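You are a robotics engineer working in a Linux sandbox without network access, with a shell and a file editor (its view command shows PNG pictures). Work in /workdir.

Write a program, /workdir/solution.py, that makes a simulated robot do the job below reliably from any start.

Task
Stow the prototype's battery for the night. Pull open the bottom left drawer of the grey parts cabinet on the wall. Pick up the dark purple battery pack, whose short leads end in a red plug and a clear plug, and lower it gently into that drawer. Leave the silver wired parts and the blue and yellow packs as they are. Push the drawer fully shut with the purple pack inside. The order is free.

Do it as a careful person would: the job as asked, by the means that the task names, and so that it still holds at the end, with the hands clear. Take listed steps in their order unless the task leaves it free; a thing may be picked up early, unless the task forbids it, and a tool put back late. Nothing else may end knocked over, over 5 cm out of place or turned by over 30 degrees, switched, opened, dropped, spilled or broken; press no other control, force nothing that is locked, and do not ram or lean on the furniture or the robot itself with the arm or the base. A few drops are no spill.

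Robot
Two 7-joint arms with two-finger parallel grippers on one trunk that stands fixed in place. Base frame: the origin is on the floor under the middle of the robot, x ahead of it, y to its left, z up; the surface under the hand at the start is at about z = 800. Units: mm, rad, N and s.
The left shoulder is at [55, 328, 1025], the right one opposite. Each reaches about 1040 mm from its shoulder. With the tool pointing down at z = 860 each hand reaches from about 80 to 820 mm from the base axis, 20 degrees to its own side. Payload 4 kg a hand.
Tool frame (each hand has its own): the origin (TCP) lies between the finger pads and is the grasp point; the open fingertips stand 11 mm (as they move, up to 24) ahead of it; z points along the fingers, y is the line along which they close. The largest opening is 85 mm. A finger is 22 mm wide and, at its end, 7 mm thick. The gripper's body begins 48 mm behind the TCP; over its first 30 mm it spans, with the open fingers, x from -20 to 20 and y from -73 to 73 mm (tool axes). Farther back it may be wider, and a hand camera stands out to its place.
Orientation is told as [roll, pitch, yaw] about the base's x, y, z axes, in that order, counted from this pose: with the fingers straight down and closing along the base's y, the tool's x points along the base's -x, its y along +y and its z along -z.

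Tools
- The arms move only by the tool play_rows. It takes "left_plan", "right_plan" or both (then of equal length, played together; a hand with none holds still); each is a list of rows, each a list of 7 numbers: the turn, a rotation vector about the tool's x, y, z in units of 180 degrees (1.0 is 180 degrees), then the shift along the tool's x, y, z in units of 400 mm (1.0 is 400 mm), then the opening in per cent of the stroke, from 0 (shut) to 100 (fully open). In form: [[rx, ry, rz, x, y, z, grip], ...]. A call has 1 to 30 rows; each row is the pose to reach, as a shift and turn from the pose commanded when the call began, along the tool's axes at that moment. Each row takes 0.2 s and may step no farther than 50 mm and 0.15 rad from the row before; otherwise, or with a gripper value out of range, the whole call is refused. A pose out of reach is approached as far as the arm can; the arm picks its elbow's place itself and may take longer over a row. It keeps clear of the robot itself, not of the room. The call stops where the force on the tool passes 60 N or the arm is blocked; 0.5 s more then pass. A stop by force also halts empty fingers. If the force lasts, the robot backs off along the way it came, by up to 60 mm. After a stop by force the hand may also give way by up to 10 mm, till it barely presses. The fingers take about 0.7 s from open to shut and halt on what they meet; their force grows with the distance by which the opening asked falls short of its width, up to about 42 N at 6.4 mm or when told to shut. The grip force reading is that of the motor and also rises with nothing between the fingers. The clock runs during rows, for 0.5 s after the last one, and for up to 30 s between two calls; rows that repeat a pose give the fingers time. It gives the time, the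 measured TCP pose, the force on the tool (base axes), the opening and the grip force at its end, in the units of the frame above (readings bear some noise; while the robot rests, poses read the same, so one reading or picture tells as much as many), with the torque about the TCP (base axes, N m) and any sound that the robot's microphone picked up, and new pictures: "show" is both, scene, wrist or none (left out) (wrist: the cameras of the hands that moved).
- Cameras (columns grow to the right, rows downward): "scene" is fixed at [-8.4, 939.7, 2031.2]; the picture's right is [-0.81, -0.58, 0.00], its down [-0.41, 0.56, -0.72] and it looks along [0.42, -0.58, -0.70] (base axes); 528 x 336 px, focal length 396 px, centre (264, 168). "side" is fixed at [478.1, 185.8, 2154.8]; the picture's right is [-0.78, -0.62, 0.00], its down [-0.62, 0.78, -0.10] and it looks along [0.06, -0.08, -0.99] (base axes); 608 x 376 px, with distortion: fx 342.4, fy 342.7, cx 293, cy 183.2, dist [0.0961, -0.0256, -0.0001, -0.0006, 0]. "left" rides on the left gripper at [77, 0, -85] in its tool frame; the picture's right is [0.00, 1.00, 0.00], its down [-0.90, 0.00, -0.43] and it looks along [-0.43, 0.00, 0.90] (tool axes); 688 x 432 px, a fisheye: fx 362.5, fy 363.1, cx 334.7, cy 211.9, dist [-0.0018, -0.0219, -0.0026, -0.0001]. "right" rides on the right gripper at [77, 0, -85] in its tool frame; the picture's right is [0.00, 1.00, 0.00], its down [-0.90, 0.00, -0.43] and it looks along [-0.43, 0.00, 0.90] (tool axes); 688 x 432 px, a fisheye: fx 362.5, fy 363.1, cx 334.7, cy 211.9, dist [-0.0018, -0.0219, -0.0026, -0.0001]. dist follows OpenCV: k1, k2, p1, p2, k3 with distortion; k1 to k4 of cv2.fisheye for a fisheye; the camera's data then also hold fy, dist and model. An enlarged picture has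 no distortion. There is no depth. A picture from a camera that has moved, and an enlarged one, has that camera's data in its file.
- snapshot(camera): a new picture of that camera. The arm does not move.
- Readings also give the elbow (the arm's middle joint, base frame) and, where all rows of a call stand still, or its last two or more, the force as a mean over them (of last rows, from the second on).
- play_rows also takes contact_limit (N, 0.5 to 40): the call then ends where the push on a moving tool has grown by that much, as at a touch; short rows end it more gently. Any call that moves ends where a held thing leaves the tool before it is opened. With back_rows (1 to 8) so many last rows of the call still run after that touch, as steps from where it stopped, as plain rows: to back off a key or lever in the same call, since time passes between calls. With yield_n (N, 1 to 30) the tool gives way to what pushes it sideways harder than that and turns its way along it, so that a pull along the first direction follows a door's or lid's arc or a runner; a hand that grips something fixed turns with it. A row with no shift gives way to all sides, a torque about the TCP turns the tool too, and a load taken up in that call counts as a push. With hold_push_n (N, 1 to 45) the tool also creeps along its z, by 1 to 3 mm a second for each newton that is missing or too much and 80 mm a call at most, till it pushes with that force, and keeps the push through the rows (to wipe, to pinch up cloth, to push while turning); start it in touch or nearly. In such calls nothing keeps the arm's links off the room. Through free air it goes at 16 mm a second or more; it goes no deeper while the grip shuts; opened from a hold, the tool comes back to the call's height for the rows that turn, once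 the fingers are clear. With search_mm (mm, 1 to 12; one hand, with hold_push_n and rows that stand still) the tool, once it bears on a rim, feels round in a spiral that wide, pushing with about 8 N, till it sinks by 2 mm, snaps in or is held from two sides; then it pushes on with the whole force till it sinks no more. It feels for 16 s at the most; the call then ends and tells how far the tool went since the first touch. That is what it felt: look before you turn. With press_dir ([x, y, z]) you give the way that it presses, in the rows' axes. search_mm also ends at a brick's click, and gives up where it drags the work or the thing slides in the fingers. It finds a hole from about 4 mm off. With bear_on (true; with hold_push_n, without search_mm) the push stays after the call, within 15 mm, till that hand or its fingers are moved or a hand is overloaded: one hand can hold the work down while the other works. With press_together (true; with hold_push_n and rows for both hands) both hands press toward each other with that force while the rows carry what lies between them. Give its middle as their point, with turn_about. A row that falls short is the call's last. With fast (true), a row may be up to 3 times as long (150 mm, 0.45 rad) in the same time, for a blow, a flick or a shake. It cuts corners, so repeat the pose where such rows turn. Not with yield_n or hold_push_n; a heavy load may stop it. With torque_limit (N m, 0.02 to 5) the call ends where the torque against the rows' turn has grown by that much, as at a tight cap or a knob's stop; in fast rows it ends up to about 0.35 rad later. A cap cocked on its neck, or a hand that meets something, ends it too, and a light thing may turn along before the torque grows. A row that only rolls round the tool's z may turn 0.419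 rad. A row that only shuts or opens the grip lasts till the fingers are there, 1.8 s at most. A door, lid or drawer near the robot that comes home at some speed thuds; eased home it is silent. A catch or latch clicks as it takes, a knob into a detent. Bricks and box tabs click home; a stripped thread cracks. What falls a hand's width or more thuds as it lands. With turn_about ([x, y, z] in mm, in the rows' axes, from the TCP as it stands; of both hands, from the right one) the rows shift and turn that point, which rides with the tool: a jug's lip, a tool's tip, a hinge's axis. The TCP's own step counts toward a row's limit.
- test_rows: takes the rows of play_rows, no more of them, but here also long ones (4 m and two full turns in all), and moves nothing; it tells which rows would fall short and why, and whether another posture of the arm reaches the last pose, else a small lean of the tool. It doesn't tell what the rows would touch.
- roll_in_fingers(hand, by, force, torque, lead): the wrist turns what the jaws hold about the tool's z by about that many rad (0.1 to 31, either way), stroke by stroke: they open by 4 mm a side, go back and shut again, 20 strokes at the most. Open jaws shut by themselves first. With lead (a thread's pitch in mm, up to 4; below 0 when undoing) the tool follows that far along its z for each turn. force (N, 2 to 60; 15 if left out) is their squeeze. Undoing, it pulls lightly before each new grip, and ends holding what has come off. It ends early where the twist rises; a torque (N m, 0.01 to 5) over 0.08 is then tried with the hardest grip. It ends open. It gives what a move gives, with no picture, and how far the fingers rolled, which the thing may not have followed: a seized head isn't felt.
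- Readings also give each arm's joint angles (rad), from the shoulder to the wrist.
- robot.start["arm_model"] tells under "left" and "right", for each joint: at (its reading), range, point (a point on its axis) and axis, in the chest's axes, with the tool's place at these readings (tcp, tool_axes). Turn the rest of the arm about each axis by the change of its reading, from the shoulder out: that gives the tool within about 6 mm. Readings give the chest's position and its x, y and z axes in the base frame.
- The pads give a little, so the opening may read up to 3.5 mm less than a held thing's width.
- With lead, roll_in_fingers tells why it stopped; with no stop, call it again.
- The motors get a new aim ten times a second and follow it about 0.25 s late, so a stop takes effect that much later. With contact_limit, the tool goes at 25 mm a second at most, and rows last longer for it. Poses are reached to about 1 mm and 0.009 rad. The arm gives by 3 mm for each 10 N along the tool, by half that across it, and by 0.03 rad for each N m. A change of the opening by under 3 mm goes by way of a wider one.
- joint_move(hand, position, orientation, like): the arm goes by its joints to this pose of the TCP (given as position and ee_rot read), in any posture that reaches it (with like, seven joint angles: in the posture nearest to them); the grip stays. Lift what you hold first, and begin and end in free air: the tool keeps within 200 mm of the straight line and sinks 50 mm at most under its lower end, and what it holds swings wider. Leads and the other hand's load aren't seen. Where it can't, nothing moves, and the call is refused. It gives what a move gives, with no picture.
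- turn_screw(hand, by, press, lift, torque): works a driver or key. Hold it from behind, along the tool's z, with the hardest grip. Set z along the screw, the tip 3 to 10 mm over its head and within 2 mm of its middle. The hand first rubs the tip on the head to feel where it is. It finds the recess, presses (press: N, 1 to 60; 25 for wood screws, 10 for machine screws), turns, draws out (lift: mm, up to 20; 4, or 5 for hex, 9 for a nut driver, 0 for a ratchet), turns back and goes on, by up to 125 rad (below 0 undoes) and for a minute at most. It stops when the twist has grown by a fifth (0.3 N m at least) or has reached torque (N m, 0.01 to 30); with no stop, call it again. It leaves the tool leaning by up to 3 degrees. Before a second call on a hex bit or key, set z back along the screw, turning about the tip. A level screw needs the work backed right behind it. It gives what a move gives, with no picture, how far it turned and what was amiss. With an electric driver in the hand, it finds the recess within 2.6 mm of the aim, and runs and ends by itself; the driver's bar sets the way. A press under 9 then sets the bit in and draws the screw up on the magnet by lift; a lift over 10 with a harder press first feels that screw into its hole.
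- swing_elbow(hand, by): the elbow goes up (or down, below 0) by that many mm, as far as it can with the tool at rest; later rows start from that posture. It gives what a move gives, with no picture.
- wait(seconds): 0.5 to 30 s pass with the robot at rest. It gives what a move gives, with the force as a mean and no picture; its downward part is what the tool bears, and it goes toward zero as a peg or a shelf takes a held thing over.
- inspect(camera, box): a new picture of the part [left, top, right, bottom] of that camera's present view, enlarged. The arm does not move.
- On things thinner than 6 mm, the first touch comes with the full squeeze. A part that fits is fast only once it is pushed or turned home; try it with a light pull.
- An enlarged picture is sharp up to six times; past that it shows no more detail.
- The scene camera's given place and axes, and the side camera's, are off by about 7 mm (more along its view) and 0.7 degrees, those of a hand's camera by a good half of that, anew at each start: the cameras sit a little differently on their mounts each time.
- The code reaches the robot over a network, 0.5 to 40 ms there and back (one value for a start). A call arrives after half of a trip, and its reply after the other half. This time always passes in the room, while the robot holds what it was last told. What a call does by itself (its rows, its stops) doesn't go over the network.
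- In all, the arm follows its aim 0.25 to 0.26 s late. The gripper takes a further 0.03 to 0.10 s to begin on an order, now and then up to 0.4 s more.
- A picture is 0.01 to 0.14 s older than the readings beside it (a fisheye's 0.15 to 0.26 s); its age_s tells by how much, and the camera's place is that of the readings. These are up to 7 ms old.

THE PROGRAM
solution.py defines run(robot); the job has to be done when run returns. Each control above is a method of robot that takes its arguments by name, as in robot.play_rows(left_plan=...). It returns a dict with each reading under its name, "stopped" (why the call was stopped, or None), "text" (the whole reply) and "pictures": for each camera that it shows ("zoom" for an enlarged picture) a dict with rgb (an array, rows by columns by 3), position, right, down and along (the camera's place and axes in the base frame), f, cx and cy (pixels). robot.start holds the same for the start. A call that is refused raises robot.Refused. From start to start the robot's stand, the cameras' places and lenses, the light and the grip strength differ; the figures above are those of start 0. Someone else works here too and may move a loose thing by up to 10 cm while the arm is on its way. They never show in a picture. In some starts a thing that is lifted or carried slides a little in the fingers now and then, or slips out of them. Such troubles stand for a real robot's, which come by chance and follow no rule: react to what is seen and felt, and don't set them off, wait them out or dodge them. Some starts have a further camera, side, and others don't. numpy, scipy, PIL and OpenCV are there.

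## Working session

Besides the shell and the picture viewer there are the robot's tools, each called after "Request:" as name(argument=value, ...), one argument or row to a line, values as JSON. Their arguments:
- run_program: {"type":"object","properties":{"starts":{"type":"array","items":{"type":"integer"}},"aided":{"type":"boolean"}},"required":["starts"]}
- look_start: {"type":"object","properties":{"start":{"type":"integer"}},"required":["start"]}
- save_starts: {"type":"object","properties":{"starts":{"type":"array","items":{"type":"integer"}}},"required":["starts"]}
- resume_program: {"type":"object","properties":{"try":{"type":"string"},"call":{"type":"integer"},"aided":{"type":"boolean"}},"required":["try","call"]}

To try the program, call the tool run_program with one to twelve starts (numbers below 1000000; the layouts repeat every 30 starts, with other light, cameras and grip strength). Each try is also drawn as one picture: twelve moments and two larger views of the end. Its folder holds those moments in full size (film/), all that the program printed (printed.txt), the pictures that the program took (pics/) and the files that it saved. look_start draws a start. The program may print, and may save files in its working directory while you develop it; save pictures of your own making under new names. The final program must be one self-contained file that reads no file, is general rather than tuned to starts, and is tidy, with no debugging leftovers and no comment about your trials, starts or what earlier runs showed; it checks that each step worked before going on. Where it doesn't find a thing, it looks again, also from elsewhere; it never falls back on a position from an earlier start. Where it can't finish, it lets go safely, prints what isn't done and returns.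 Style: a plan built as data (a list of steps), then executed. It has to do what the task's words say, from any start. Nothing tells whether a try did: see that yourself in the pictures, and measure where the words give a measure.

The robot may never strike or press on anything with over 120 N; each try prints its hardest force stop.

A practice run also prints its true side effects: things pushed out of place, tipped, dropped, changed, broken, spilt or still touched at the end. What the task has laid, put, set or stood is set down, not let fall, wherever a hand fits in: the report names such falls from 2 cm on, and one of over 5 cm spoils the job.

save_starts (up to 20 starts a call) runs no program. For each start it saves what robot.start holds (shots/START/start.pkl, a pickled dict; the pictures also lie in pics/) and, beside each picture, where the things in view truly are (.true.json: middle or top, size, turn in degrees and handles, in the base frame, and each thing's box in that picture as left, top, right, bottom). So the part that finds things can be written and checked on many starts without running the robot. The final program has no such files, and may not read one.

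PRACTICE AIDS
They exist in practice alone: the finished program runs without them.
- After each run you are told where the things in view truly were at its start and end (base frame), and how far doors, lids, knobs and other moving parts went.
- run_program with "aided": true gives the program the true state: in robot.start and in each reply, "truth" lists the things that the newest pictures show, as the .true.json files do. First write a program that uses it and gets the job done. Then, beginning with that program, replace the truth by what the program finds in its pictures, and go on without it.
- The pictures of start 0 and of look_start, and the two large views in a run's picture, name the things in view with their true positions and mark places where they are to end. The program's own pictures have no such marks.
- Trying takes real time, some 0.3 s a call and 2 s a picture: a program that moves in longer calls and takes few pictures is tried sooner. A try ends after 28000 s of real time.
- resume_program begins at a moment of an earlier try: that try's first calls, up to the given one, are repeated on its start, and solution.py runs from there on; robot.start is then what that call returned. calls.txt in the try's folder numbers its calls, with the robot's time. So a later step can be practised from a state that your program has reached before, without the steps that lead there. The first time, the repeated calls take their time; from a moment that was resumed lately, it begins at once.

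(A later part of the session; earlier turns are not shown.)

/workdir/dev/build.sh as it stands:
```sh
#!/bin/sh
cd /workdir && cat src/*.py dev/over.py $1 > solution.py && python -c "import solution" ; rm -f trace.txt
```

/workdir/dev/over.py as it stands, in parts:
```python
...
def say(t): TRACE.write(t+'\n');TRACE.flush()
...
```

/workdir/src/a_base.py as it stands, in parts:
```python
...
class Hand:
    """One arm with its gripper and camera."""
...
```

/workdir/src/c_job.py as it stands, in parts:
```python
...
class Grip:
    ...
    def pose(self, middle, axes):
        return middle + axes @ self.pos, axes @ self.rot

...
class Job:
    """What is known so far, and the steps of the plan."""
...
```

View /workdir/view/ends.png

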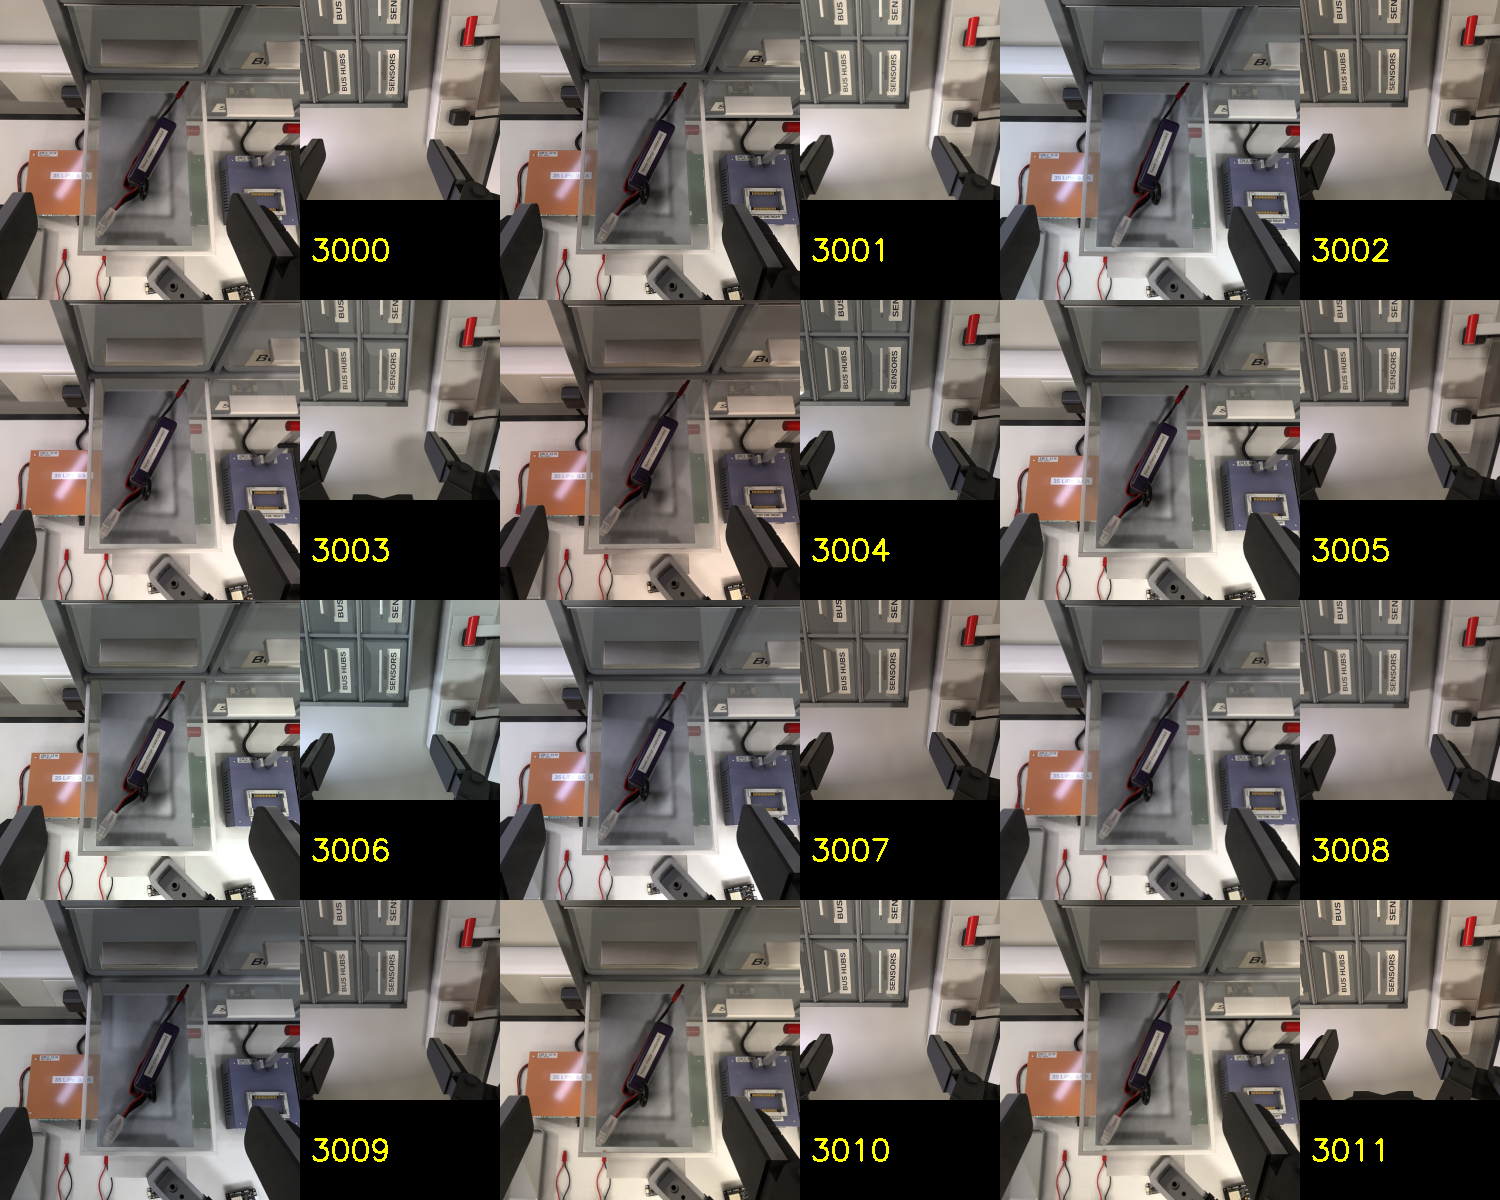

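View /workdir/runs/041_start3009/film.png

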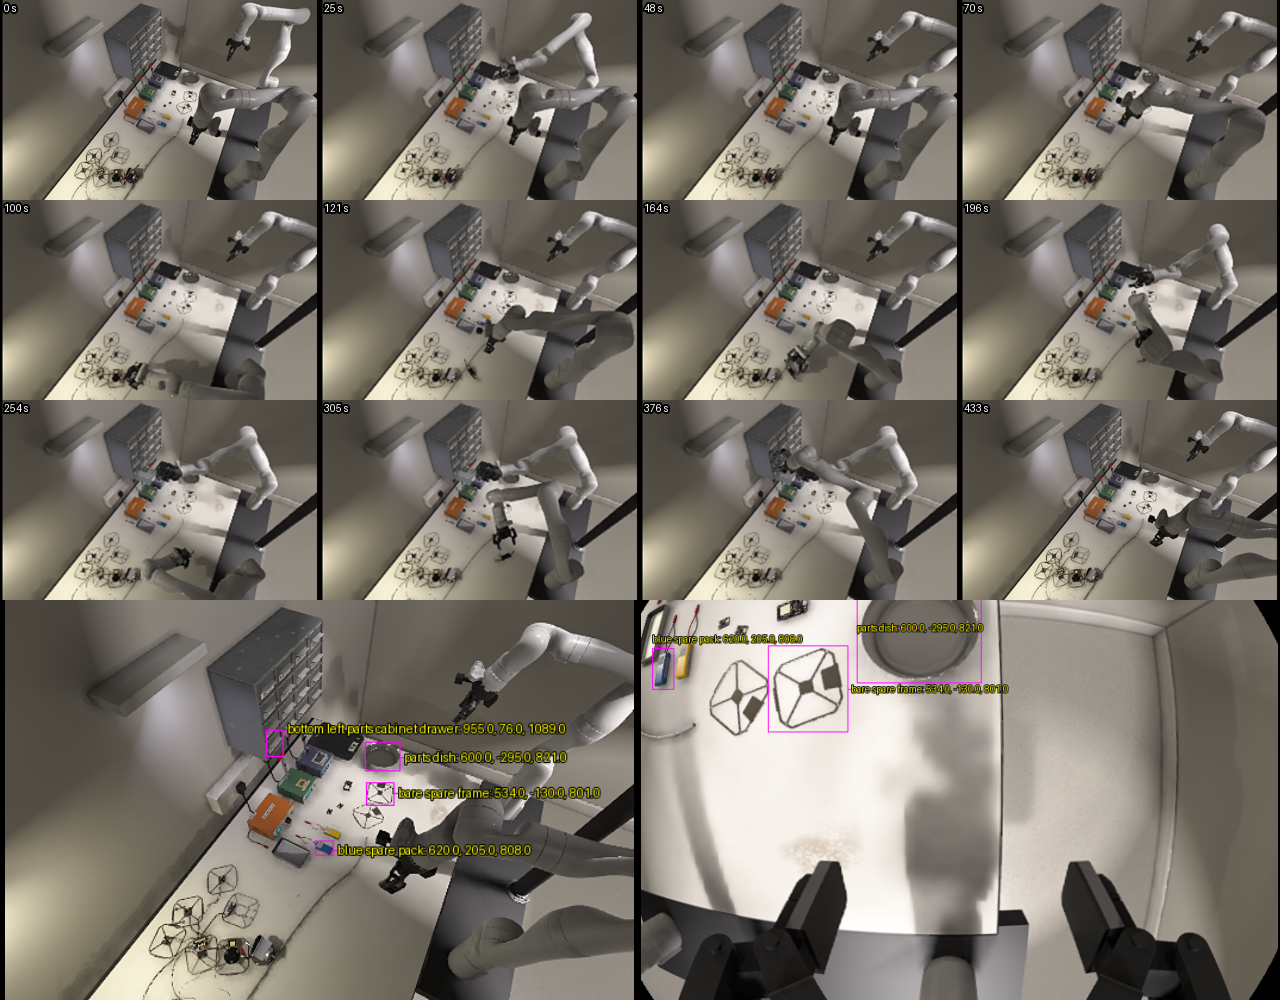

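Request:
run_program(
  starts=[4002,4003,4004,4005,4006,4007,4008,4009,4014,4015,4016,4017],
)

```text
start 4002: the program ran to its end; ended at 247 s after 115 calls; force stops 0; side effects: none; picture: runs/042_start4002/film.png
truly, at the start (base frame, mm): bottom left parts cabinet drawer middle [955.0, 76.0, 1089.0], slid to 0.0 (shut 0.0, open 125.0); purple battery pack middle [619.0, 605.0, 843.0], turned -88.0 degrees; bottom left parts cabinet drawer inside top [956.0, 76.0, 1072.0], turned -90.0 degrees; parts dish middle [600.0, -295.0, 821.0], turned -90.0 degrees; bare spare frame middle [534.0, -130.0, 801.0], turned -20.0 degrees; red battery plug middle [608.0, 541.0, 846.0], turned 162.0 degrees; blue spare pack middle [620.0, 205.0, 808.0], turned 0.0 degrees
truly, at the end (base frame, mm): bottom left parts cabinet drawer middle [955.0, 76.0, 1089.0], slid to -0.0 (shut 0.0, open 125.0); purple battery pack middle [957.0, 71.0, 1086.0], turned -26.0 degrees; parts dish middle [600.0, -295.0, 821.0], turned -90.0 degrees; bare spare frame middle [534.0, -130.0, 801.0], turned -20.0 degrees; blue spare pack middle [620.0, 205.0, 808.0], turned 0.0 degrees
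truly, parts that move: bottom left parts cabinet drawer slides from 0 (shut) to 125 (open) mm: 0 at the start, 0 to 124.8 on the way, -0 at the end; parts scale tare button slides from 0 (shut) to 2 (open) mm: -0 at the start, -0 to -0 on the way, -0 at the end; programmer start key slides from 0 (shut) to 2 (open) mm: -0 at the start, -0 to -0 on the way, -0 at the end; programmer press arm turns from 0 (shut) to 100 (open) degrees: 100 at the start, 100 to 100 on the way, 100 at the end; third third parts cabinet drawer slides from 0 (shut) to 125 (open) mm: 0 at the start, 0 to 0 on the way, 0 at the end; bottom third parts cabinet drawer slides from 0 (shut) to 125 (open) mm: 0 at the start, 0 to 0 on the way, 0 at the end; third right parts cabinet drawer slides from 0 (shut) to 125 (open) mm: 0 at the start, 0 to 0 on the way, 0 at the end; sensor tester start key slides from 0 (shut) to 2 (open) mm: -0 at the start, -0 to -0 on the way, -0 at the end
The purple pack is in the bottom left drawer, and the drawer is shut.

start 4003: the program ran to its end; ended at 247 s after 114 calls; force stops 0; side effects: none; picture: runs/042_start4003/film.png
truly, at the start (base frame, mm): bottom left parts cabinet drawer middle [955.0, 76.0, 1089.0], slid to 0.0 (shut 0.0, open 125.0); purple battery pack middle [619.0, 605.0, 843.0], turned -88.0 degrees; bottom left parts cabinet drawer inside top [956.0, 76.0, 1072.0], turned -90.0 degrees; parts dish middle [600.0, -295.0, 821.0], turned -90.0 degrees; bare spare frame middle [534.0, -130.0, 801.0], turned -20.0 degrees; red battery plug middle [608.0, 541.0, 846.0], turned 162.0 degrees; blue spare pack middle [620.0, 205.0, 808.0], turned 0.0 degrees
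truly, at the end (base frame, mm): bottom left parts cabinet drawer middle [955.0, 76.0, 1089.0], slid to -0.0 (shut 0.0, open 125.0); purple battery pack middle [960.0, 68.0, 1082.0], turned -24.0 degrees; parts dish middle [600.0, -295.0, 821.0], turned -90.0 degrees; bare spare frame middle [534.0, -130.0, 801.0], turned -20.0 degrees; blue spare pack middle [620.0, 205.0, 808.0], turned 0.0 degrees
truly, parts that move: bottom left parts cabinet drawer slides from 0 (shut) to 125 (open) mm: 0 at the start, 0 to 124.8 on the way, -0 at the end; parts scale tare button slides from 0 (shut) to 2 (open) mm: -0 at the start, -0 to -0 on the way, -0 at the end; programmer start key slides from 0 (shut) to 2 (open) mm: -0 at the start, -0 to -0 on the way, -0 at the end; programmer press arm turns from 0 (shut) to 100 (open) degrees: 100 at the start, 100 to 100 on the way, 100 at the end; third third parts cabinet drawer slides from 0 (shut) to 125 (open) mm: 0 at the start, 0 to 0 on the way, 0 at the end; bottom third parts cabinet drawer slides from 0 (shut) to 125 (open) mm: 0 at the start, 0 to 0 on the way, 0 at the end; third right parts cabinet drawer slides from 0 (shut) to 125 (open) mm: 0 at the start, 0 to 0 on the way, 0 at the end; bottom right parts cabinet drawer slides from 0 (shut) to 125 (open) mm: 0 at the start, 0 to 0 on the way, 0 at the end
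The purple pack is in the bottom left drawer, and the drawer is shut.

start 4004: the program ran to its end; ended at 247 s after 116 calls; force stops 0; side effects: none; picture: runs/042_start4004/film.png
truly, at the start (base frame, mm): bottom left parts cabinet drawer middle [955.0, 76.0, 1089.0], slid to 0.0 (shut 0.0, open 125.0); purple battery pack middle [619.0, 605.0, 843.0], turned -88.0 degrees; bottom left parts cabinet drawer inside top [956.0, 76.0, 1072.0], turned -90.0 degrees; parts dish middle [600.0, -295.0, 821.0], turned -90.0 degrees; bare spare frame middle [534.0, -130.0, 801.0], turned -20.0 degrees; red battery plug middle [608.0, 541.0, 846.0], turned 162.0 degrees; blue spare pack middle [620.0, 205.0, 808.0], turned 0.0 degrees
truly, at the end (base frame, mm): bottom left parts cabinet drawer middle [955.0, 76.0, 1089.0], slid to 0.1 (shut 0.0, open 125.0); purple battery pack middle [961.0, 71.0, 1086.0], turned -26.0 degrees; parts dish middle [600.0, -295.0, 821.0], turned -90.0 degrees; bare spare frame middle [534.0, -130.0, 801.0], turned -20.0 degrees; blue spare pack middle [620.0, 205.0, 808.0], turned 0.0 degrees
truly, parts that move: bottom left parts cabinet drawer slides from 0 (shut) to 125 (open) mm: 0 at the start, 0 to 124.8 on the way, 0.1 at the end; parts scale tare button slides from 0 (shut) to 2 (open) mm: -0 at the start, -0 to -0 on the way, -0 at the end; programmer press arm turns from 0 (shut) to 100 (open) degrees: 100 at the start, 100 to 100 on the way, 100 at the end; third third parts cabinet drawer slides from 0 (shut) to 125 (open) mm: 0 at the start, 0 to 0 on the way, 0 at the end; bottom third parts cabinet drawer slides from 0 (shut) to 125 (open) mm: 0 at the start, 0 to 0 on the way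, 0 at the end; third right parts cabinet drawer slides from 0 (shut) to 125 (open) mm: 0 at the start, 0 to 0 on the way, 0 at the end; bottom right parts cabinet drawer slides from 0 (shut) to 125 (open) mm: 0 at the start, 0 to 0 on the way, 0 at the end; second third parts cabinet drawer slides from 0 (shut) to 125 (open) mm: 0 at the start, 0 to 0 on the way, 0 at the end
The purple pack is in the bottom left drawer, and the drawer is shut.

start 4005: the program ran to its end; ended at 245 s after 114 calls; force stops 0; side effects: none; picture: runs/042_start4005/film.png
truly, at the start (base frame, mm): bottom left parts cabinet drawer middle [955.0, 76.0, 1089.0], slid to 0.0 (shut 0.0, open 125.0); purple battery pack middle [619.0, 605.0, 843.0], turned -88.0 degrees; parts dish middle [600.0, -295.0, 821.0], turned -90.0 degrees; bare spare frame middle [534.0, -130.0, 801.0], turned -20.0 degrees; red battery plug middle [608.0, 541.0, 846.0], turned 162.0 degrees; blue spare pack middle [620.0, 205.0, 808.0], turned 0.0 degrees
truly, at the end (base frame, mm): bottom left parts cabinet drawer middle [955.0, 76.0, 1089.0], slid to 0.0 (shut 0.0, open 125.0); purple battery pack middle [964.0, 69.0, 1086.0], turned -27.0 degrees; parts dish middle [600.0, -295.0, 821.0], turned -90.0 degrees; bare spare frame middle [534.0, -130.0, 801.0], turned -20.0 degrees; blue spare pack middle [620.0, 205.0, 808.0], turned 0.0 degrees
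truly, parts that move: bottom left parts cabinet drawer slides from 0 (shut) to 125 (open) mm: 0 at the start, 0 to 124.8 on the way, 0 at the end; parts scale tare button slides from 0 (shut) to 2 (open) mm: -0 at the start, -0 to -0 on the way, -0 at the end; programmer start key slides from 0 (shut) to 2 (open) mm: -0 at the start, -0 to -0 on the way, -0 at the end; programmer press arm turns from 0 (shut) to 100 (open) degrees: 100 at the start, 100 to 100 on the way, 100 at the end; third third parts cabinet drawer slides from 0 (shut) to 125 (open) mm: 0 at the start, 0 to 0 on the way, 0 at the end; bottom third parts cabinet drawer slides from 0 (shut) to 125 (open) mm: 0 at the start, 0 to 0 on the way, 0 at the end; third right parts cabinet drawer slides from 0 (shut) to 125 (open) mm: 0 at the start, 0 to 0 on the way, 0 at the end; second third parts cabinet drawer slides from 0 (shut) to 125 (open) mm: 0 at the start, 0 to 0 on the way, 0 at the end
The purple pack is in the bottom left drawer, and the drawer is shut.

start 4006: the program ran to its end; ended at 250 s after 115 calls; force stops 0; side effects: none; picture: runs/042_start4006/film.png
truly, at the start (base frame, mm): bottom left parts cabinet drawer middle [955.0, 76.0, 1089.0], slid to 0.0 (shut 0.0, open 125.0); purple battery pack middle [619.0, 605.0, 843.0], turned -88.0 degrees; bottom left parts cabinet drawer inside top [956.0, 76.0, 1072.0], turned -90.0 degrees; parts dish middle [600.0, -295.0, 821.0], turned -90.0 degrees; bare spare frame middle [534.0, -130.0, 801.0], turned -20.0 degrees; red battery plug middle [608.0, 541.0, 846.0], turned 162.0 degrees; blue spare pack middle [620.0, 205.0, 808.0], turned 0.0 degrees
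truly, at the end (base frame, mm): bottom left parts cabinet drawer middle [955.0, 76.0, 1089.0], slid to 0.1 (shut 0.0, open 125.0); purple battery pack middle [960.0, 66.0, 1086.0], turned -26.0 degrees; parts dish middle [600.0, -295.0, 821.0], turned -90.0 degrees; bare spare frame middle [534.0, -130.0, 801.0], turned -20.0 degrees; blue spare pack middle [620.0, 205.0, 808.0], turned 0.0 degrees
truly, parts that move: bottom left parts cabinet drawer slides from 0 (shut) to 125 (open) mm: 0 at the start, 0 to 124.8 on the way, 0.1 at the end; parts scale tare button slides from 0 (shut) to 2 (open) mm: -0 at the start, -0 to -0 on the way, -0 at the end; programmer press arm turns from 0 (shut) to 100 (open) degrees: 100 at the start, 100 to 100 on the way, 100 at the end; third third parts cabinet drawer slides from 0 (shut) to 125 (open) mm: 0 at the start, 0 to 0 on the way, 0 at the end; bottom third parts cabinet drawer slides from 0 (shut) to 125 (open) mm: 0 at the start, 0 to 0 on the way, 0 at the end; third right parts cabinet drawer slides from 0 (shut) to 125 (open) mm: 0 at the start, 0 to 0 on the way, 0 at the end; bottom right parts cabinet drawer slides from 0 (shut) to 125 (open) mm: 0 at the start, 0 to 0 on the way, 0 at the end; programmer start key slides from 0 (shut) to 2 (open) mm: -0 at the start, -0 to -0 on the way, -0 at the end
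The purple pack is in the bottom left drawer, and the drawer is shut.

start 4007: the program ran to its end; ended at 250 s after 115 calls; force stops 0; side effects: none; picture: runs/042_start4007/film.png
truly, at the start (base frame, mm): bottom left parts cabinet drawer middle [955.0, 76.0, 1089.0], slid to 0.0 (shut 0.0, open 125.0); purple battery pack middle [619.0, 605.0, 843.0], turned -88.0 degrees; bottom left parts cabinet drawer inside top [956.0, 76.0, 1072.0], turned -90.0 degrees; parts dish middle [600.0, -295.0, 821.0], turned -90.0 degrees; bare spare frame middle [534.0, -130.0, 801.0], turned -20.0 degrees; red battery plug middle [608.0, 541.0, 846.0], turned 162.0 degrees; blue spare pack middle [620.0, 205.0, 808.0], turned 0.0 degrees
truly, at the end (base frame, mm): bottom left parts cabinet drawer middle [955.0, 76.0, 1089.0], slid to -0.0 (shut 0.0, open 125.0); purple battery pack middle [958.0, 65.0, 1086.0], turned -26.0 degrees; parts dish middle [600.0, -295.0, 821.0], turned -90.0 degrees; bare spare frame middle [534.0, -130.0, 801.0], turned -20.0 degrees; blue spare pack middle [620.0, 205.0, 808.0], turned 0.0 degrees
truly, parts that move: bottom left parts cabinet drawer slides from 0 (shut) to 125 (open) mm: 0 at the start, 0 to 124.8 on the way, -0 at the end; parts scale tare button slides from 0 (shut) to 2 (open) mm: -0 at the start, -0 to -0 on the way, -0 at the end; programmer start key slides from 0 (shut) to 2 (open) mm: -0 at the start, -0 to -0 on the way, -0 at the end; programmer press arm turns from 0 (shut) to 100 (open) degrees: 100 at the start, 100 to 100 on the way, 100 at the end; third third parts cabinet drawer slides from 0 (shut) to 125 (open) mm: 0 at the start, 0 to 0 on the way, 0 at the end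; bottom third parts cabinet drawer slides from 0 (shut) to 125 (open) mm: 0 at the start, 0 to 0 on the way, 0 at the end; third right parts cabinet drawer slides from 0 (shut) to 125 (open) mm: 0 at the start, 0 to 0 on the way, 0 at the end; bottom right parts cabinet drawer slides from 0 (shut) to 125 (open) mm: 0 at the start, 0 to 0 on the way, 0 at the end
The purple pack is in the bottom left drawer, and the drawer is shut.

start 4008: the program ran to its end; ended at 664 s after 318 calls; force stops 0; side effects: none; picture: runs/042_start4008/film.png
truly, at the start (base frame, mm): bottom left parts cabinet drawer middle [955.0, 76.0, 1089.0], slid to 0.0 (shut 0.0, open 125.0); purple battery pack middle [619.0, 605.0, 843.0], turned -88.0 degrees; bottom left parts cabinet drawer inside top [956.0, 76.0, 1072.0], turned -90.0 degrees; parts dish middle [600.0, -295.0, 821.0], turned -90.0 degrees; bare spare frame middle [534.0, -130.0, 801.0], turned -20.0 degrees; red battery plug middle [608.0, 541.0, 846.0], turned 162.0 degrees; blue spare pack middle [620.0, 205.0, 808.0], turned 0.0 degrees
truly, at the end (base frame, mm): bottom left parts cabinet drawer middle [955.0, 76.0, 1089.0], slid to 0.0 (shut 0.0, open 125.0); purple battery pack middle [959.0, 71.0, 1086.0], turned -27.0 degrees; parts dish middle [600.0, -295.0, 821.0], turned -90.0 degrees; bare spare frame middle [534.0, -130.0, 801.0], turned -20.0 degrees; blue spare pack middle [620.0, 205.0, 808.0], turned 0.0 degrees
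truly, parts that move: bottom left parts cabinet drawer slides from 0 (shut) to 125 (open) mm: 0 at the start, 0 to 124.8 on the way, 0 at the end; parts scale tare button slides from 0 (shut) to 2 (open) mm: -0 at the start, -0 to -0 on the way, -0 at the end; programmer press arm turns from 0 (shut) to 100 (open) degrees: 100 at the start, 100 to 100 on the way, 100 at the end; third third parts cabinet drawer slides from 0 (shut) to 125 (open) mm: 0 at the start, 0 to 0 on the way, 0 at the end; bottom third parts cabinet drawer slides from 0 (shut) to 125 (open) mm: 0 at the start, 0 to 0 on the way, 0 at the end; third right parts cabinet drawer slides from 0 (shut) to 125 (open) mm: 0 at the start, 0 to 0 on the way, 0 at the end; bottom right parts cabinet drawer slides from 0 (shut) to 125 (open) mm: 0 at the start, 0 to 0 on the way, 0 at the end; second third parts cabinet drawer slides from 0 (shut) to 125 (open) mm: 0 at the start, 0 to 0 on the way, 0 at the end
Could not lower the pack into the drawer: the left hand was stopped in row 12 (left hand): the held thing left the tool.
Could not stand the pack on a clear patch: the left hand was stopped in row 8 (left hand): the held thing left the tool.
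Could not see how the pack stands: the pack does not stand ready to be taken to the open drawer.
Could not see how the pack stands: the pack does not stand ready to be taken to the open drawer.
Could not stand the pack on a clear patch: the pack is no longer where it was seen.
The purple pack is in the bottom left drawer, and the drawer is shut.

start 4009: the program ran to its end; ended at 246 s after 114 calls; force stops 0; side effects: none; picture: runs/042_start4009/film.png
truly, at the start (base frame, mm): bottom left parts cabinet drawer middle [955.0, 76.0, 1089.0], slid to 0.0 (shut 0.0, open 125.0); purple battery pack middle [619.0, 605.0, 843.0], turned -88.0 degrees; bottom left parts cabinet drawer inside top [956.0, 76.0, 1072.0], turned -90.0 degrees; parts dish middle [600.0, -295.0, 821.0], turned -90.0 degrees; bare spare frame middle [534.0, -130.0, 801.0], turned -20.0 degrees; red battery plug middle [608.0, 541.0, 846.0], turned 162.0 degrees; blue spare pack middle [620.0, 205.0, 808.0], turned 0.0 degrees
truly, at the end (base frame, mm): bottom left parts cabinet drawer middle [955.0, 76.0, 1089.0], slid to 0.0 (shut 0.0, open 125.0); purple battery pack middle [963.0, 69.0, 1086.0], turned -28.0 degrees; parts dish middle [600.0, -295.0, 821.0], turned -90.0 degrees; bare spare frame middle [534.0, -130.0, 801.0], turned -20.0 degrees; blue spare pack middle [620.0, 205.0, 808.0], turned 0.0 degrees
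truly, parts that move: bottom left parts cabinet drawer slides from 0 (shut) to 125 (open) mm: 0 at the start, 0 to 124.8 on the way, 0 at the end; parts scale tare button slides from 0 (shut) to 2 (open) mm: -0 at the start, -0 to -0 on the way, -0 at the end; programmer press arm turns from 0 (shut) to 100 (open) degrees: 100 at the start, 100 to 100 on the way, 100 at the end; third third parts cabinet drawer slides from 0 (shut) to 125 (open) mm: 0 at the start, 0 to 0 on the way, 0 at the end; bottom third parts cabinet drawer slides from 0 (shut) to 125 (open) mm: 0 at the start, 0 to 0 on the way, 0 at the end; third right parts cabinet drawer slides from 0 (shut) to 125 (open) mm: 0 at the start, 0 to 0 on the way, 0 at the end; programmer start key slides from 0 (shut) to 2 (open) mm: -0 at the start, -0 to -0 on the way, -0 at the end; sensor tester start key slides from 0 (shut) to 2 (open) mm: -0 at the start, -0 to -0 on the way, -0 at the end
The purple pack is in the bottom left drawer, and the drawer is shut.

start 4014: the program did not end by itself; ended at 144 s after 68 calls; force stops 1, the hardest at 63 N; side effects: the physics blew up; wally+ is still touched; frame hub is still touched; frame ring is still touched; light strip is still touched; picture: runs/042_start4014/film.png
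truly, at the start (base frame, mm): bottom left parts cabinet drawer middle [955.0, 76.0, 1089.0], slid to 0.0 (shut 0.0, open 125.0); purple battery pack middle [619.0, 605.0, 843.0], turned -88.0 degrees; bottom left parts cabinet drawer inside top [956.0, 76.0, 1072.0], turned -90.0 degrees; parts dish middle [600.0, -295.0, 821.0], turned -90.0 degrees; bare spare frame middle [534.0, -130.0, 801.0], turned -20.0 degrees; red battery plug middle [608.0, 541.0, 846.0], turned 162.0 degrees; blue spare pack middle [620.0, 205.0, 808.0], turned 0.0 degrees
truly, parts that move: bottom left parts cabinet drawer slides from 0 (shut) to 125 (open) mm: 0 at the start, 0 to 0 on the way, 0 at the end; parts scale tare button slides from 0 (shut) to 2 (open) mm: -0 at the start, -0 to -0 on the way, -0 at the end; programmer press arm turns from 0 (shut) to 100 (open) degrees: 100 at the start, 100 to 100 on the way, 100 at the end; third third parts cabinet drawer slides from 0 (shut) to 125 (open) mm: 0 at the start, 0 to 0 on the way, 0 at the end; bottom third parts cabinet drawer slides from 0 (shut) to 125 (open) mm: 0 at the start, 0 to 0 on the way, 0 at the end; third right parts cabinet drawer slides from 0 (shut) to 125 (open) mm: 0 at the start, 0 to 0 on the way, 0 at the end; programmer start key slides from 0 (shut) to 2 (open) mm: -0 at the start, -0 to -0 on the way, -0 at the end; sensor tester start key slides from 0 (shut) to 2 (open) mm: -0 at the start, -0 to -0 on the way, -0 at the end
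Could not stand the pack on a clear patch: the fingers were held up on their way to the pack.
Could not stand the pack on a clear patch: the left hand was stopped in row 4 (left hand): the force on the tool passed its limit at 63 N (the readings are from after the stop).
Could not free the left hand: the pack did not come to rest on anything.

start 4015: the program ran to its end; ended at 253 s after 115 calls; force stops 0; side effects: none; picture: runs/042_start4015/film.png
truly, at the start (base frame, mm): bottom left parts cabinet drawer middle [955.0, 76.0, 1089.0], slid to 0.0 (shut 0.0, open 125.0); purple battery pack middle [619.0, 605.0, 843.0], turned -88.0 degrees; bottom left parts cabinet drawer inside top [956.0, 76.0, 1072.0], turned -90.0 degrees; parts dish middle [600.0, -295.0, 821.0], turned -90.0 degrees; bare spare frame middle [534.0, -130.0, 801.0], turned -20.0 degrees; red battery plug middle [608.0, 541.0, 846.0], turned 162.0 degrees; blue spare pack middle [620.0, 205.0, 808.0], turned 0.0 degrees
truly, at the end (base frame, mm): bottom left parts cabinet drawer middle [955.0, 76.0, 1089.0], slid to 0.0 (shut 0.0, open 125.0); purple battery pack middle [957.0, 72.0, 1086.0], turned -26.0 degrees; parts dish middle [600.0, -295.0, 821.0], turned -90.0 degrees; bare spare frame middle [534.0, -130.0, 801.0], turned -20.0 degrees; blue spare pack middle [620.0, 205.0, 808.0], turned 0.0 degrees
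truly, parts that move: bottom left parts cabinet drawer slides from 0 (shut) to 125 (open) mm: 0 at the start, 0 to 124.8 on the way, 0 at the end; parts scale tare button slides from 0 (shut) to 2 (open) mm: -0 at the start, -0 to -0 on the way, -0 at the end; programmer start key slides from 0 (shut) to 2 (open) mm: -0 at the start, -0 to -0 on the way, -0 at the end; programmer press arm turns from 0 (shut) to 100 (open) degrees: 100 at the start, 100 to 100 on the way, 100 at the end; third third parts cabinet drawer slides from 0 (shut) to 125 (open) mm: 0 at the start, 0 to 0 on the way, 0 at the end; bottom third parts cabinet drawer slides from 0 (shut) to 125 (open) mm: 0 at the start, 0 to 0 on the way, 0 at the end; sensor tester start key slides from 0 (shut) to 2 (open) mm: -0 at the start, -0 to -0 on the way, -0 at the end; sensor tester press arm turns from 0 (shut) to 100 (open) degrees: 100 at the start, 100 to 100 on the way, 100 at the end
The purple pack is in the bottom left drawer, and the drawer is shut.

start 4016: the program ran to its end; ended at 298 s after 142 calls; force stops 0; side effects: none; picture: runs/042_start4016/film.png
truly, at the start (base frame, mm): bottom left parts cabinet drawer middle [955.0, 76.0, 1089.0], slid to 0.0 (shut 0.0, open 125.0); purple battery pack middle [619.0, 605.0, 843.0], turned -88.0 degrees; bottom left parts cabinet drawer inside top [956.0, 76.0, 1072.0], turned -90.0 degrees; parts dish middle [600.0, -295.0, 821.0], turned -90.0 degrees; bare spare frame middle [534.0, -130.0, 801.0], turned -20.0 degrees; red battery plug middle [608.0, 541.0, 846.0], turned 162.0 degrees; blue spare pack middle [620.0, 205.0, 808.0], turned 0.0 degrees
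truly, at the end (base frame, mm): bottom left parts cabinet drawer middle [955.0, 76.0, 1089.0], slid to 0.0 (shut 0.0, open 125.0); purple battery pack middle [957.0, 68.0, 1086.0], turned -28.0 degrees; parts dish middle [600.0, -295.0, 821.0], turned -90.0 degrees; bare spare frame middle [534.0, -130.0, 801.0], turned -20.0 degrees; blue spare pack middle [620.0, 205.0, 808.0], turned 0.0 degrees
truly, parts that move: bottom left parts cabinet drawer slides from 0 (shut) to 125 (open) mm: 0 at the start, 0 to 124.8 on the way, 0 at the end; parts scale tare button slides from 0 (shut) to 2 (open) mm: -0 at the start, -0 to -0 on the way, -0 at the end; programmer start key slides from 0 (shut) to 2 (open) mm: -0 at the start, -0 to -0 on the way, -0 at the end; programmer press arm turns from 0 (shut) to 100 (open) degrees: 100 at the start, 100 to 100 on the way, 100 at the end; third third parts cabinet drawer slides from 0 (shut) to 125 (open) mm: 0 at the start, 0 to 0 on the way, 0 at the end; bottom third parts cabinet drawer slides from 0 (shut) to 125 (open) mm: 0 at the start, 0 to 0 on the way, 0 at the end; sensor tester start key slides from 0 (shut) to 2 (open) mm: -0 at the start, -0 to -0 on the way, -0 at the end; third right parts cabinet drawer slides from 0 (shut) to 125 (open) mm: 0 at the start, 0 to 0 on the way, 0 at the end
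Could not stand the pack on a clear patch: the left hand was stopped in row 13 (left hand): the held thing left the tool.
The purple pack is in the bottom left drawer, and the drawer is shut.

start 4017: the program ran to its end; ended at 246 s after 115 calls; force stops 0; side effects: none; picture: runs/042_start4017/film.png
truly, at the start (base frame, mm): bottom left parts cabinet drawer middle [955.0, 76.0, 1089.0], slid to 0.0 (shut 0.0, open 125.0); purple battery pack middle [619.0, 605.0, 843.0], turned -88.0 degrees; bottom left parts cabinet drawer inside top [956.0, 76.0, 1072.0], turned -90.0 degrees; parts dish middle [600.0, -295.0, 821.0], turned -90.0 degrees; bare spare frame middle [534.0, -130.0, 801.0], turned -20.0 degrees; red battery plug middle [608.0, 541.0, 846.0], turned 162.0 degrees; blue spare pack middle [620.0, 205.0, 808.0], turned 0.0 degrees
truly, at the end (base frame, mm): bottom left parts cabinet drawer middle [955.0, 76.0, 1089.0], slid to 0.1 (shut 0.0, open 125.0); purple battery pack middle [960.0, 66.0, 1086.0], turned -23.0 degrees; parts dish middle [600.0, -295.0, 821.0], turned -90.0 degrees; bare spare frame middle [534.0, -130.0, 801.0], turned -20.0 degrees; blue spare pack middle [620.0, 205.0, 808.0], turned 0.0 degrees
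truly, parts that move: bottom left parts cabinet drawer slides from 0 (shut) to 125 (open) mm: 0 at the start, 0 to 124.8 on the way, 0.1 at the end; parts scale tare button slides from 0 (shut) to 2 (open) mm: -0 at the start, -0 to -0 on the way, -0 at the end; programmer start key slides from 0 (shut) to 2 (open) mm: -0 at the start, -0 to -0 on the way, -0 at the end; programmer press arm turns from 0 (shut) to 100 (open) degrees: 100 at the start, 100 to 100 on the way, 100 at the end; third third parts cabinet drawer slides from 0 (shut) to 125 (open) mm: 0 at the start, 0 to 0 on the way, 0 at the end; bottom third parts cabinet drawer slides from 0 (shut) to 125 (open) mm: 0 at the start, 0 to 0 on the way, 0 at the end; sensor tester start key slides from 0 (shut) to 2 (open) mm: -0 at the start, -0 to -0 on the way, -0 at the end; sensor tester press arm turns from 0 (shut) to 100 (open) degrees: 100 at the start, 100 to 100 on the way, 100 at the end
The purple pack is in the bottom left drawer, and the drawer is shut.
```

```bash
cd /workdir; ls runs/042_start4014 runs/042_start4014/pics | tr '\n' ' '; sed -n '28,70p' runs/042_start4014/calls.txt | tr '\n' ';'; cat dev/pics.py; cat dev/scen_resume.py
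```

```text
runs/042_start4014: calls.txt film film.png pics printed.txt solution.py  runs/042_start4014/pics: 000_left.json 000_left.png 000_right.json 000_right.png 000_scene.json 000_scene.png 000_side.json 000_side.png 001_left.json 001_left.png 002_right.json 002_right.png 007_right.json 007_right.png 009_right.json 009_right.png 019_zoom.json 019_zoom.png 021_zoom.json 021_zoom.png 033_left.json 033_left.png 037_left.json 037_left.png 040_left.json 040_left.png 044_left.json 044_left.png 048_zoom.json 048_zoom.png 050_zoom.json 050_zoom.png 052_zoom.json 052_zoom.png 062_zoom.json 062_zoom.png 065_zoom.json 065_zoom.png 067_zoom.json 067_zoom.png 074_zoom.json 074_zoom.png 28 64.4 s snapshot;29 66.5 s joint_move;30 67.6 s play_rows;31 67.6 s snapshot;32 70.7 s joint_move;33 71.8 s play_rows;34 71.8 s snapshot;35 75.5 s joint_move;36 77.0 s play_rows;37 77.0 s inspect;38 78.3 s play_rows;39 78.3 s inspect;40 79.7 s play_rows;41 79.7 s inspect;42 87.5 s test_rows;43 89.6 s play_rows;44 93.6 s play_rows;45 95.1 s play_rows;46 96.5 s play_rows;47 96.7 s test_rows;48 98.6 s play_rows;49 98.6 s inspect;50 100.0 s play_rows;51 100.0 s inspect;52 101.3 s play_rows;53 101.3 s inspect;54 111.2 s play_rows;55 118.1 s joint_move;56 119.4 s play_rows;57 123.3 s play_rows;58 123.3 s inspect;59 126.2 s play_rows;60 128.0 s play_rows;61 129.9 s play_rows;62 131.0 s play_rows;63 131.0 s test_rows;64 134.8 s play_rows;65 136.0 s play_rows;66 136.0 s test_rows;67 139.7 s play_rows;68 144.4 s play_rows;exec(open('/workdir/dev/env.py').read())
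import json
def pic(run,n):
    f=glob.glob(f'/workdir/runs/{run}/pics/{n:03d}_*.png')[0];d=json.load(open(f[:-3]+'json'));d['rgb']=cv2.imread(f)[...,::-1];return d
_s=start(0);_p=_s['pictures']['left'];_r=Rotation.from_euler('xyz',_s['left_ee_rot']).as_matrix()@TOOL_DOWN
CAM_P=_r.T@(np.array(_p['position'])-_s['left_position']);CAM_R=_r.T@np.column_stack([_p[k] for k in('right','down','along')])
def tool_of(d):
    v=View(d,0);rot=v.axes@CAM_R.T;return v.position-rot@CAM_P,rot
def cam_err(run):
    d=pic(run,1);h=H_();h.pos,h.rot=tool_of(d);return camera_offset(h,View(d,0))[0]
def views(run,ns):
    e=cam_err(run);return [View(pic(run,n),tool_of(pic(run,n))[1]@e) for n in ns]

# scenario: go on from a moment where the pack lies loose and the left hand is open above it
_ji=Job.__init__
def init(job,robot):
    now=robot.start;d=pickle.load(open(f'/workdir/shots/{START}/start.pkl','rb'));robot.start=d
    _ji(job,robot);robot.start=now
    for h in(job.left,job.right):
        h._read(d);h.camera_error=camera_offset(h,View(d['pictures'][h.name],0))[0];h._read(now);h.asked_width=h.width
    job.drawer=Drawer(np.array([881.5,76,1106.]),np.eye(3))
Job.__init__=init;PEEK=False
PLAN=PLAN[3:5]+[Step('look',Job.find_pack,1)]
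```

View /workdir/runs/042_start4014/film.png

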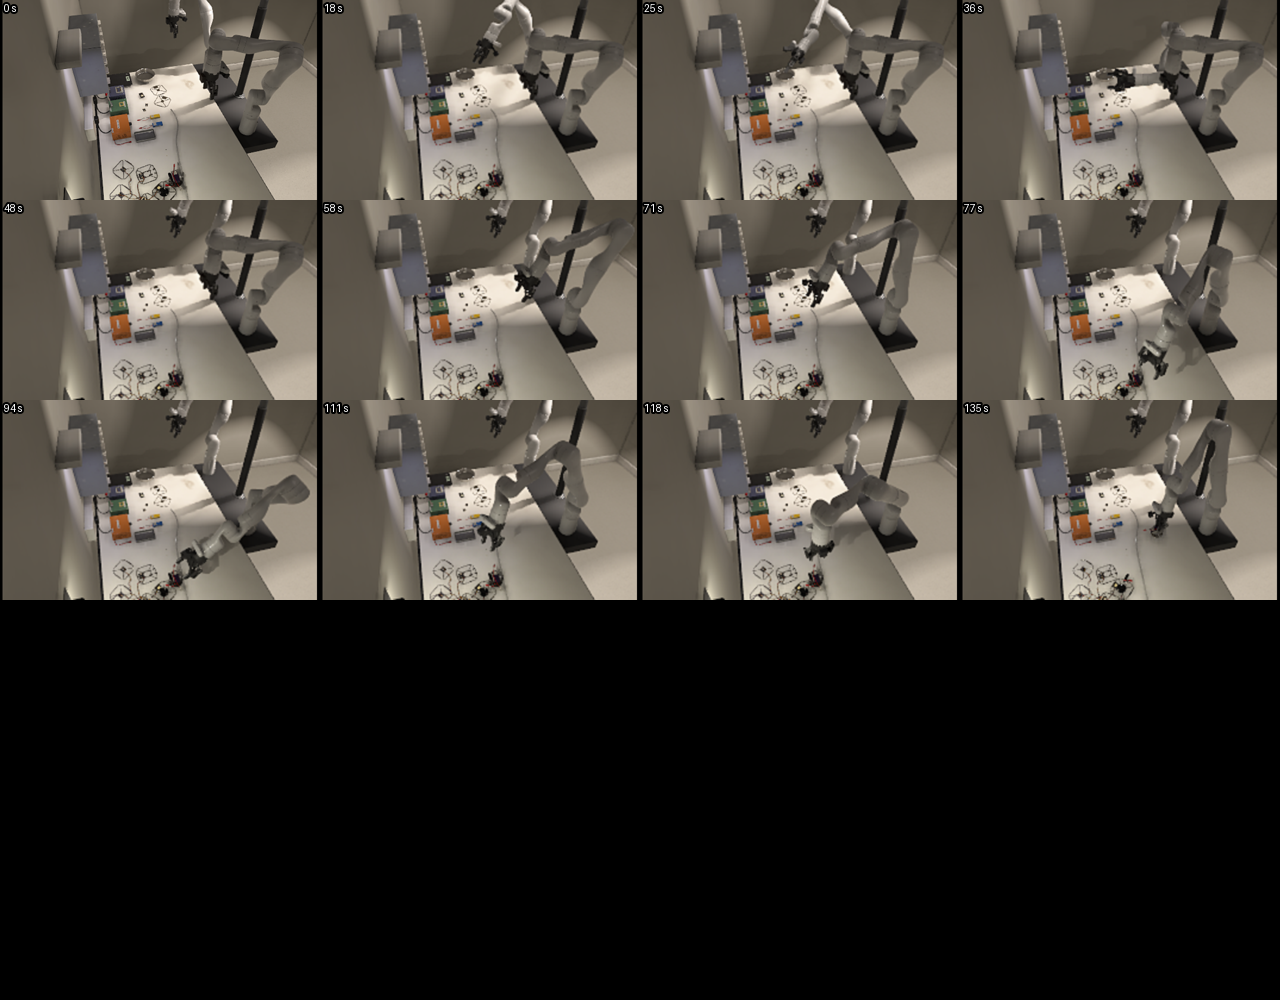

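```bash
cd /workdir && cat > dev/scen_first.py <<'E'

# scenario: the plan up to the first transfer, with one try only
PEEK=False
_fw=Job.feel_way
def feel_way(job,pose,step,limit):
    say(f' feel_way to {pose[0]} from {job.left.pos}');_fw(job,pose,step,limit)
Job.feel_way=feel_way
_pl=Hand._play
def _play(h,rows,**o):
    s=_pl(h,rows,**o)
    if s: say('   why: '+s[:300])
    return s
Hand._play=_play
PLAN=PLAN[:4]+[replace(PLAN[4],tries=1)]
E
dev/build.sh dev/scen_first.py; grep -B9 -A3 "held up" runs/037_start47/trace.txt | cut -c1-250
```

```text
      [40] l [614.7 599.1 975.1] w85.2 F[ 0.  -0.9  0.2] q[-0.3  0.5  0.2  1.5 -0.2  0.7  0.2] el1394.7 
      [42] l [644.2 541.6 976.1] w85.2 F[ 0.5  0.4 -0.1] q[-0.1  0.5  0.3  1.5 -0.2  0.7  0. ] el1388.8 
 fit_pack [620.  605.6 843.8] -> front[622.1 607.2 842.5] -86.6 t0 m0.89 | D0.0 pur[620 606 843] -88.0 0 red[614 542 846] 165.0 82
== [43] 75.3s arrange
   [44] test_rows: left hand would fall short: row 3, 4 (row 3: joint 4 at its end (1 is at the shoulder); short by 31.0 mm and 0.0 rad; no clear posture reaches the last pose from here; it does with the tool turned by 
      [45] l [ 644.4  539.1 1028.6] w85.2 F[ 0.3 -0.6  0. ] q[-0.1  0.5  0.3  1.3 -0.1  1.  -0. ] el1390.5 
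   [46] joint_move left [ 593.  605. 1030.] [-0.6  0.5  0.   1.4 -0.3  0.9  0.6]
      [47] l [592.  604.9 968.6] w85.2 F[ 0.7 -0.2  0.3] q[-1.3  0.6 -0.8  1.9 -0.8  0.1  1.4] el1375.5 
      [48] l [594.8 603.3 888.9] w85.2 F[-0.1 -0.7  0.2] q[-1.3  0.9 -0.9  2.  -0.7 -0.2  1.5] el1301.2 
Could not arrange: the fingers were held up on their way to the pack.
== [48] 93.8s free the left hand
      [49] l [594.4 604.2 919.3] w85.2 F[-0.7 -0.4  0.4] q[-1.3  0.8 -0.9  2.  -0.7 -0.1  1.4] el1334.6 
      [50] l [594.9 604.8 970. ] w85.2 F[ 1.4  0.7 -0.4] q[-0.8  0.5 -0.3  1.8 -0.6  0.4  1.1] el1402.5 
```

Request:
run_program(
  starts=[4014],
  aided=true,
)

```text
start 4014: the program ran to its end; ended at 97 s after 46 calls; force stops 0; side effects: none; picture: runs/043_start4014/film.png
truly, at the start (base frame, mm): bottom left parts cabinet drawer middle [955.0, 76.0, 1089.0], slid to 0.0 (shut 0.0, open 125.0); purple battery pack middle [619.0, 605.0, 843.0], turned -88.0 degrees; bottom left parts cabinet drawer inside top [956.0, 76.0, 1072.0], turned -90.0 degrees; parts dish middle [600.0, -295.0, 821.0], turned -90.0 degrees; bare spare frame middle [534.0, -130.0, 801.0], turned -20.0 degrees; red battery plug middle [608.0, 541.0, 846.0], turned 162.0 degrees; blue spare pack middle [620.0, 205.0, 808.0], turned 0.0 degrees
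truly, at the end (base frame, mm): bottom left parts cabinet drawer middle [955.0, 76.0, 1089.0], slid to 0.0 (shut 0.0, open 125.0); purple battery pack middle [619.0, 605.0, 843.0], turned -88.0 degrees; red pack lead middle [625.0, 598.0, 852.0]; black pack lead middle [624.0, 598.0, 851.0]; red balance lead middle [621.0, 650.0, 845.0]; black balance lead middle [623.0, 651.0, 844.0]; red battery plug middle [608.0, 541.0, 846.0], turned 162.0 degrees; black balance lead middle [624.0, 651.0, 843.0]; sleeved voltage regulator middle [645.0, 605.0, 840.0], turned -90.0 degrees; black balance lead middle [626.0, 652.0, 843.0]; black sleeved pack cable middle [604.0, 638.0, 834.0]; clear balance plug middle [616.0, 676.0, 848.0], turned -151.0 degrees; red slip ring lead middle [645.0, 644.0, 838.0]; black slip ring lead middle [647.0, 642.0, 836.0]; axle carrier middle [626.0, 607.0, 823.0], turned -89.0 degrees; black regulator lead middle [649.0, 639.0, 831.0]
truly, parts that move: bottom left parts cabinet drawer slides from 0 (shut) to 125 (open) mm: 0 at the start, 0 to 0 on the way, 0 at the end; parts scale tare button slides from 0 (shut) to 2 (open) mm: -0 at the start, -0 to -0 on the way, -0 at the end; programmer press arm turns from 0 (shut) to 100 (open) degrees: 100 at the start, 100 to 100 on the way, 100 at the end; third third parts cabinet drawer slides from 0 (shut) to 125 (open) mm: 0 at the start, 0 to 0 on the way, 0 at the end; bottom third parts cabinet drawer slides from 0 (shut) to 125 (open) mm: 0 at the start, 0 to 0 on the way, 0 at the end; third right parts cabinet drawer slides from 0 (shut) to 125 (open) mm: 0 at the start, 0 to 0 on the way, 0 at the end; programmer start key slides from 0 (shut) to 2 (open) mm: -0 at the start, -0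 to -0 on the way, -0 at the end; sensor tester start key slides from 0 (shut) to 2 (open) mm: -0 at the start, -0 to -0 on the way, -0 at the end
```

```bash
cd /workdir && tail -14 runs/043_start4014/trace.txt | cut -c1-260; cp dev/final_041.py solution.py
```

```text
      [36] l [584.5 664.  975.9] w85.2 F[ 0.  -0.6  0. ] q[-0.6  0.5 -0.   1.5 -0.1  0.7  0.2] el1393.7 
      [38] l [611.3 606.7 971.4] w85.2 F[-0.4  0.6 -1. ] q[-0.5  0.5  0.   1.5 -0.   0.7  0. ] el1392.6 
      [40] l [640.8 549.4 974.6] w85.2 F[-0.3  0.8  0.5] q[-0.3  0.5  0.1  1.5  0.   0.7 -0.1] el1392.6 
 fit_pack [616. 614. 856.] -> front[619.3 603.8 844.1] -86.8 t0 m0.86 | D0.0 pur[619 605 843] -88.0 0 red[608 541 846] 162.0 82
== [41] 80.6s stand the pack on a clear patch
      [43] l [589.9 604.9 971.9] w85.2 F[ 1.2  0.  -0.3] q[-1.3  0.6 -0.9  1.9 -0.2  0.1  0.8] el1372.9 
 feel_way to [590.1 602.2 893.5] from [589.9 604.9 971.9]
      [44] l [588.6 600.3 889.5] w85.2 F[0.2 0.3 0.8] q[-1.3  0.8 -0.8  2.  -0.1 -0.1  0.9] el1324.5 
Could not stand the pack on a clear patch: the fingers were held up on their way to the pack.
== [44] 94.0s free the left hand
      [45] l [587.8 600.3 920.2] w85.2 F[ 0.2 -0.8 -0.2] q[-1.3  0.7 -0.8  2.  -0.1 -0.1  0.8] el1344.9 
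      [46] l [588.8 603.7 972.2] w85.2 F[-0.2  0.7  0.4] q[-1.1  0.5 -0.6  1.8 -0.2  0.3  0.7] el1390.3 
== [46] 96.8s let go of the drawer
Not done: stand the pack on a clear patch.
```

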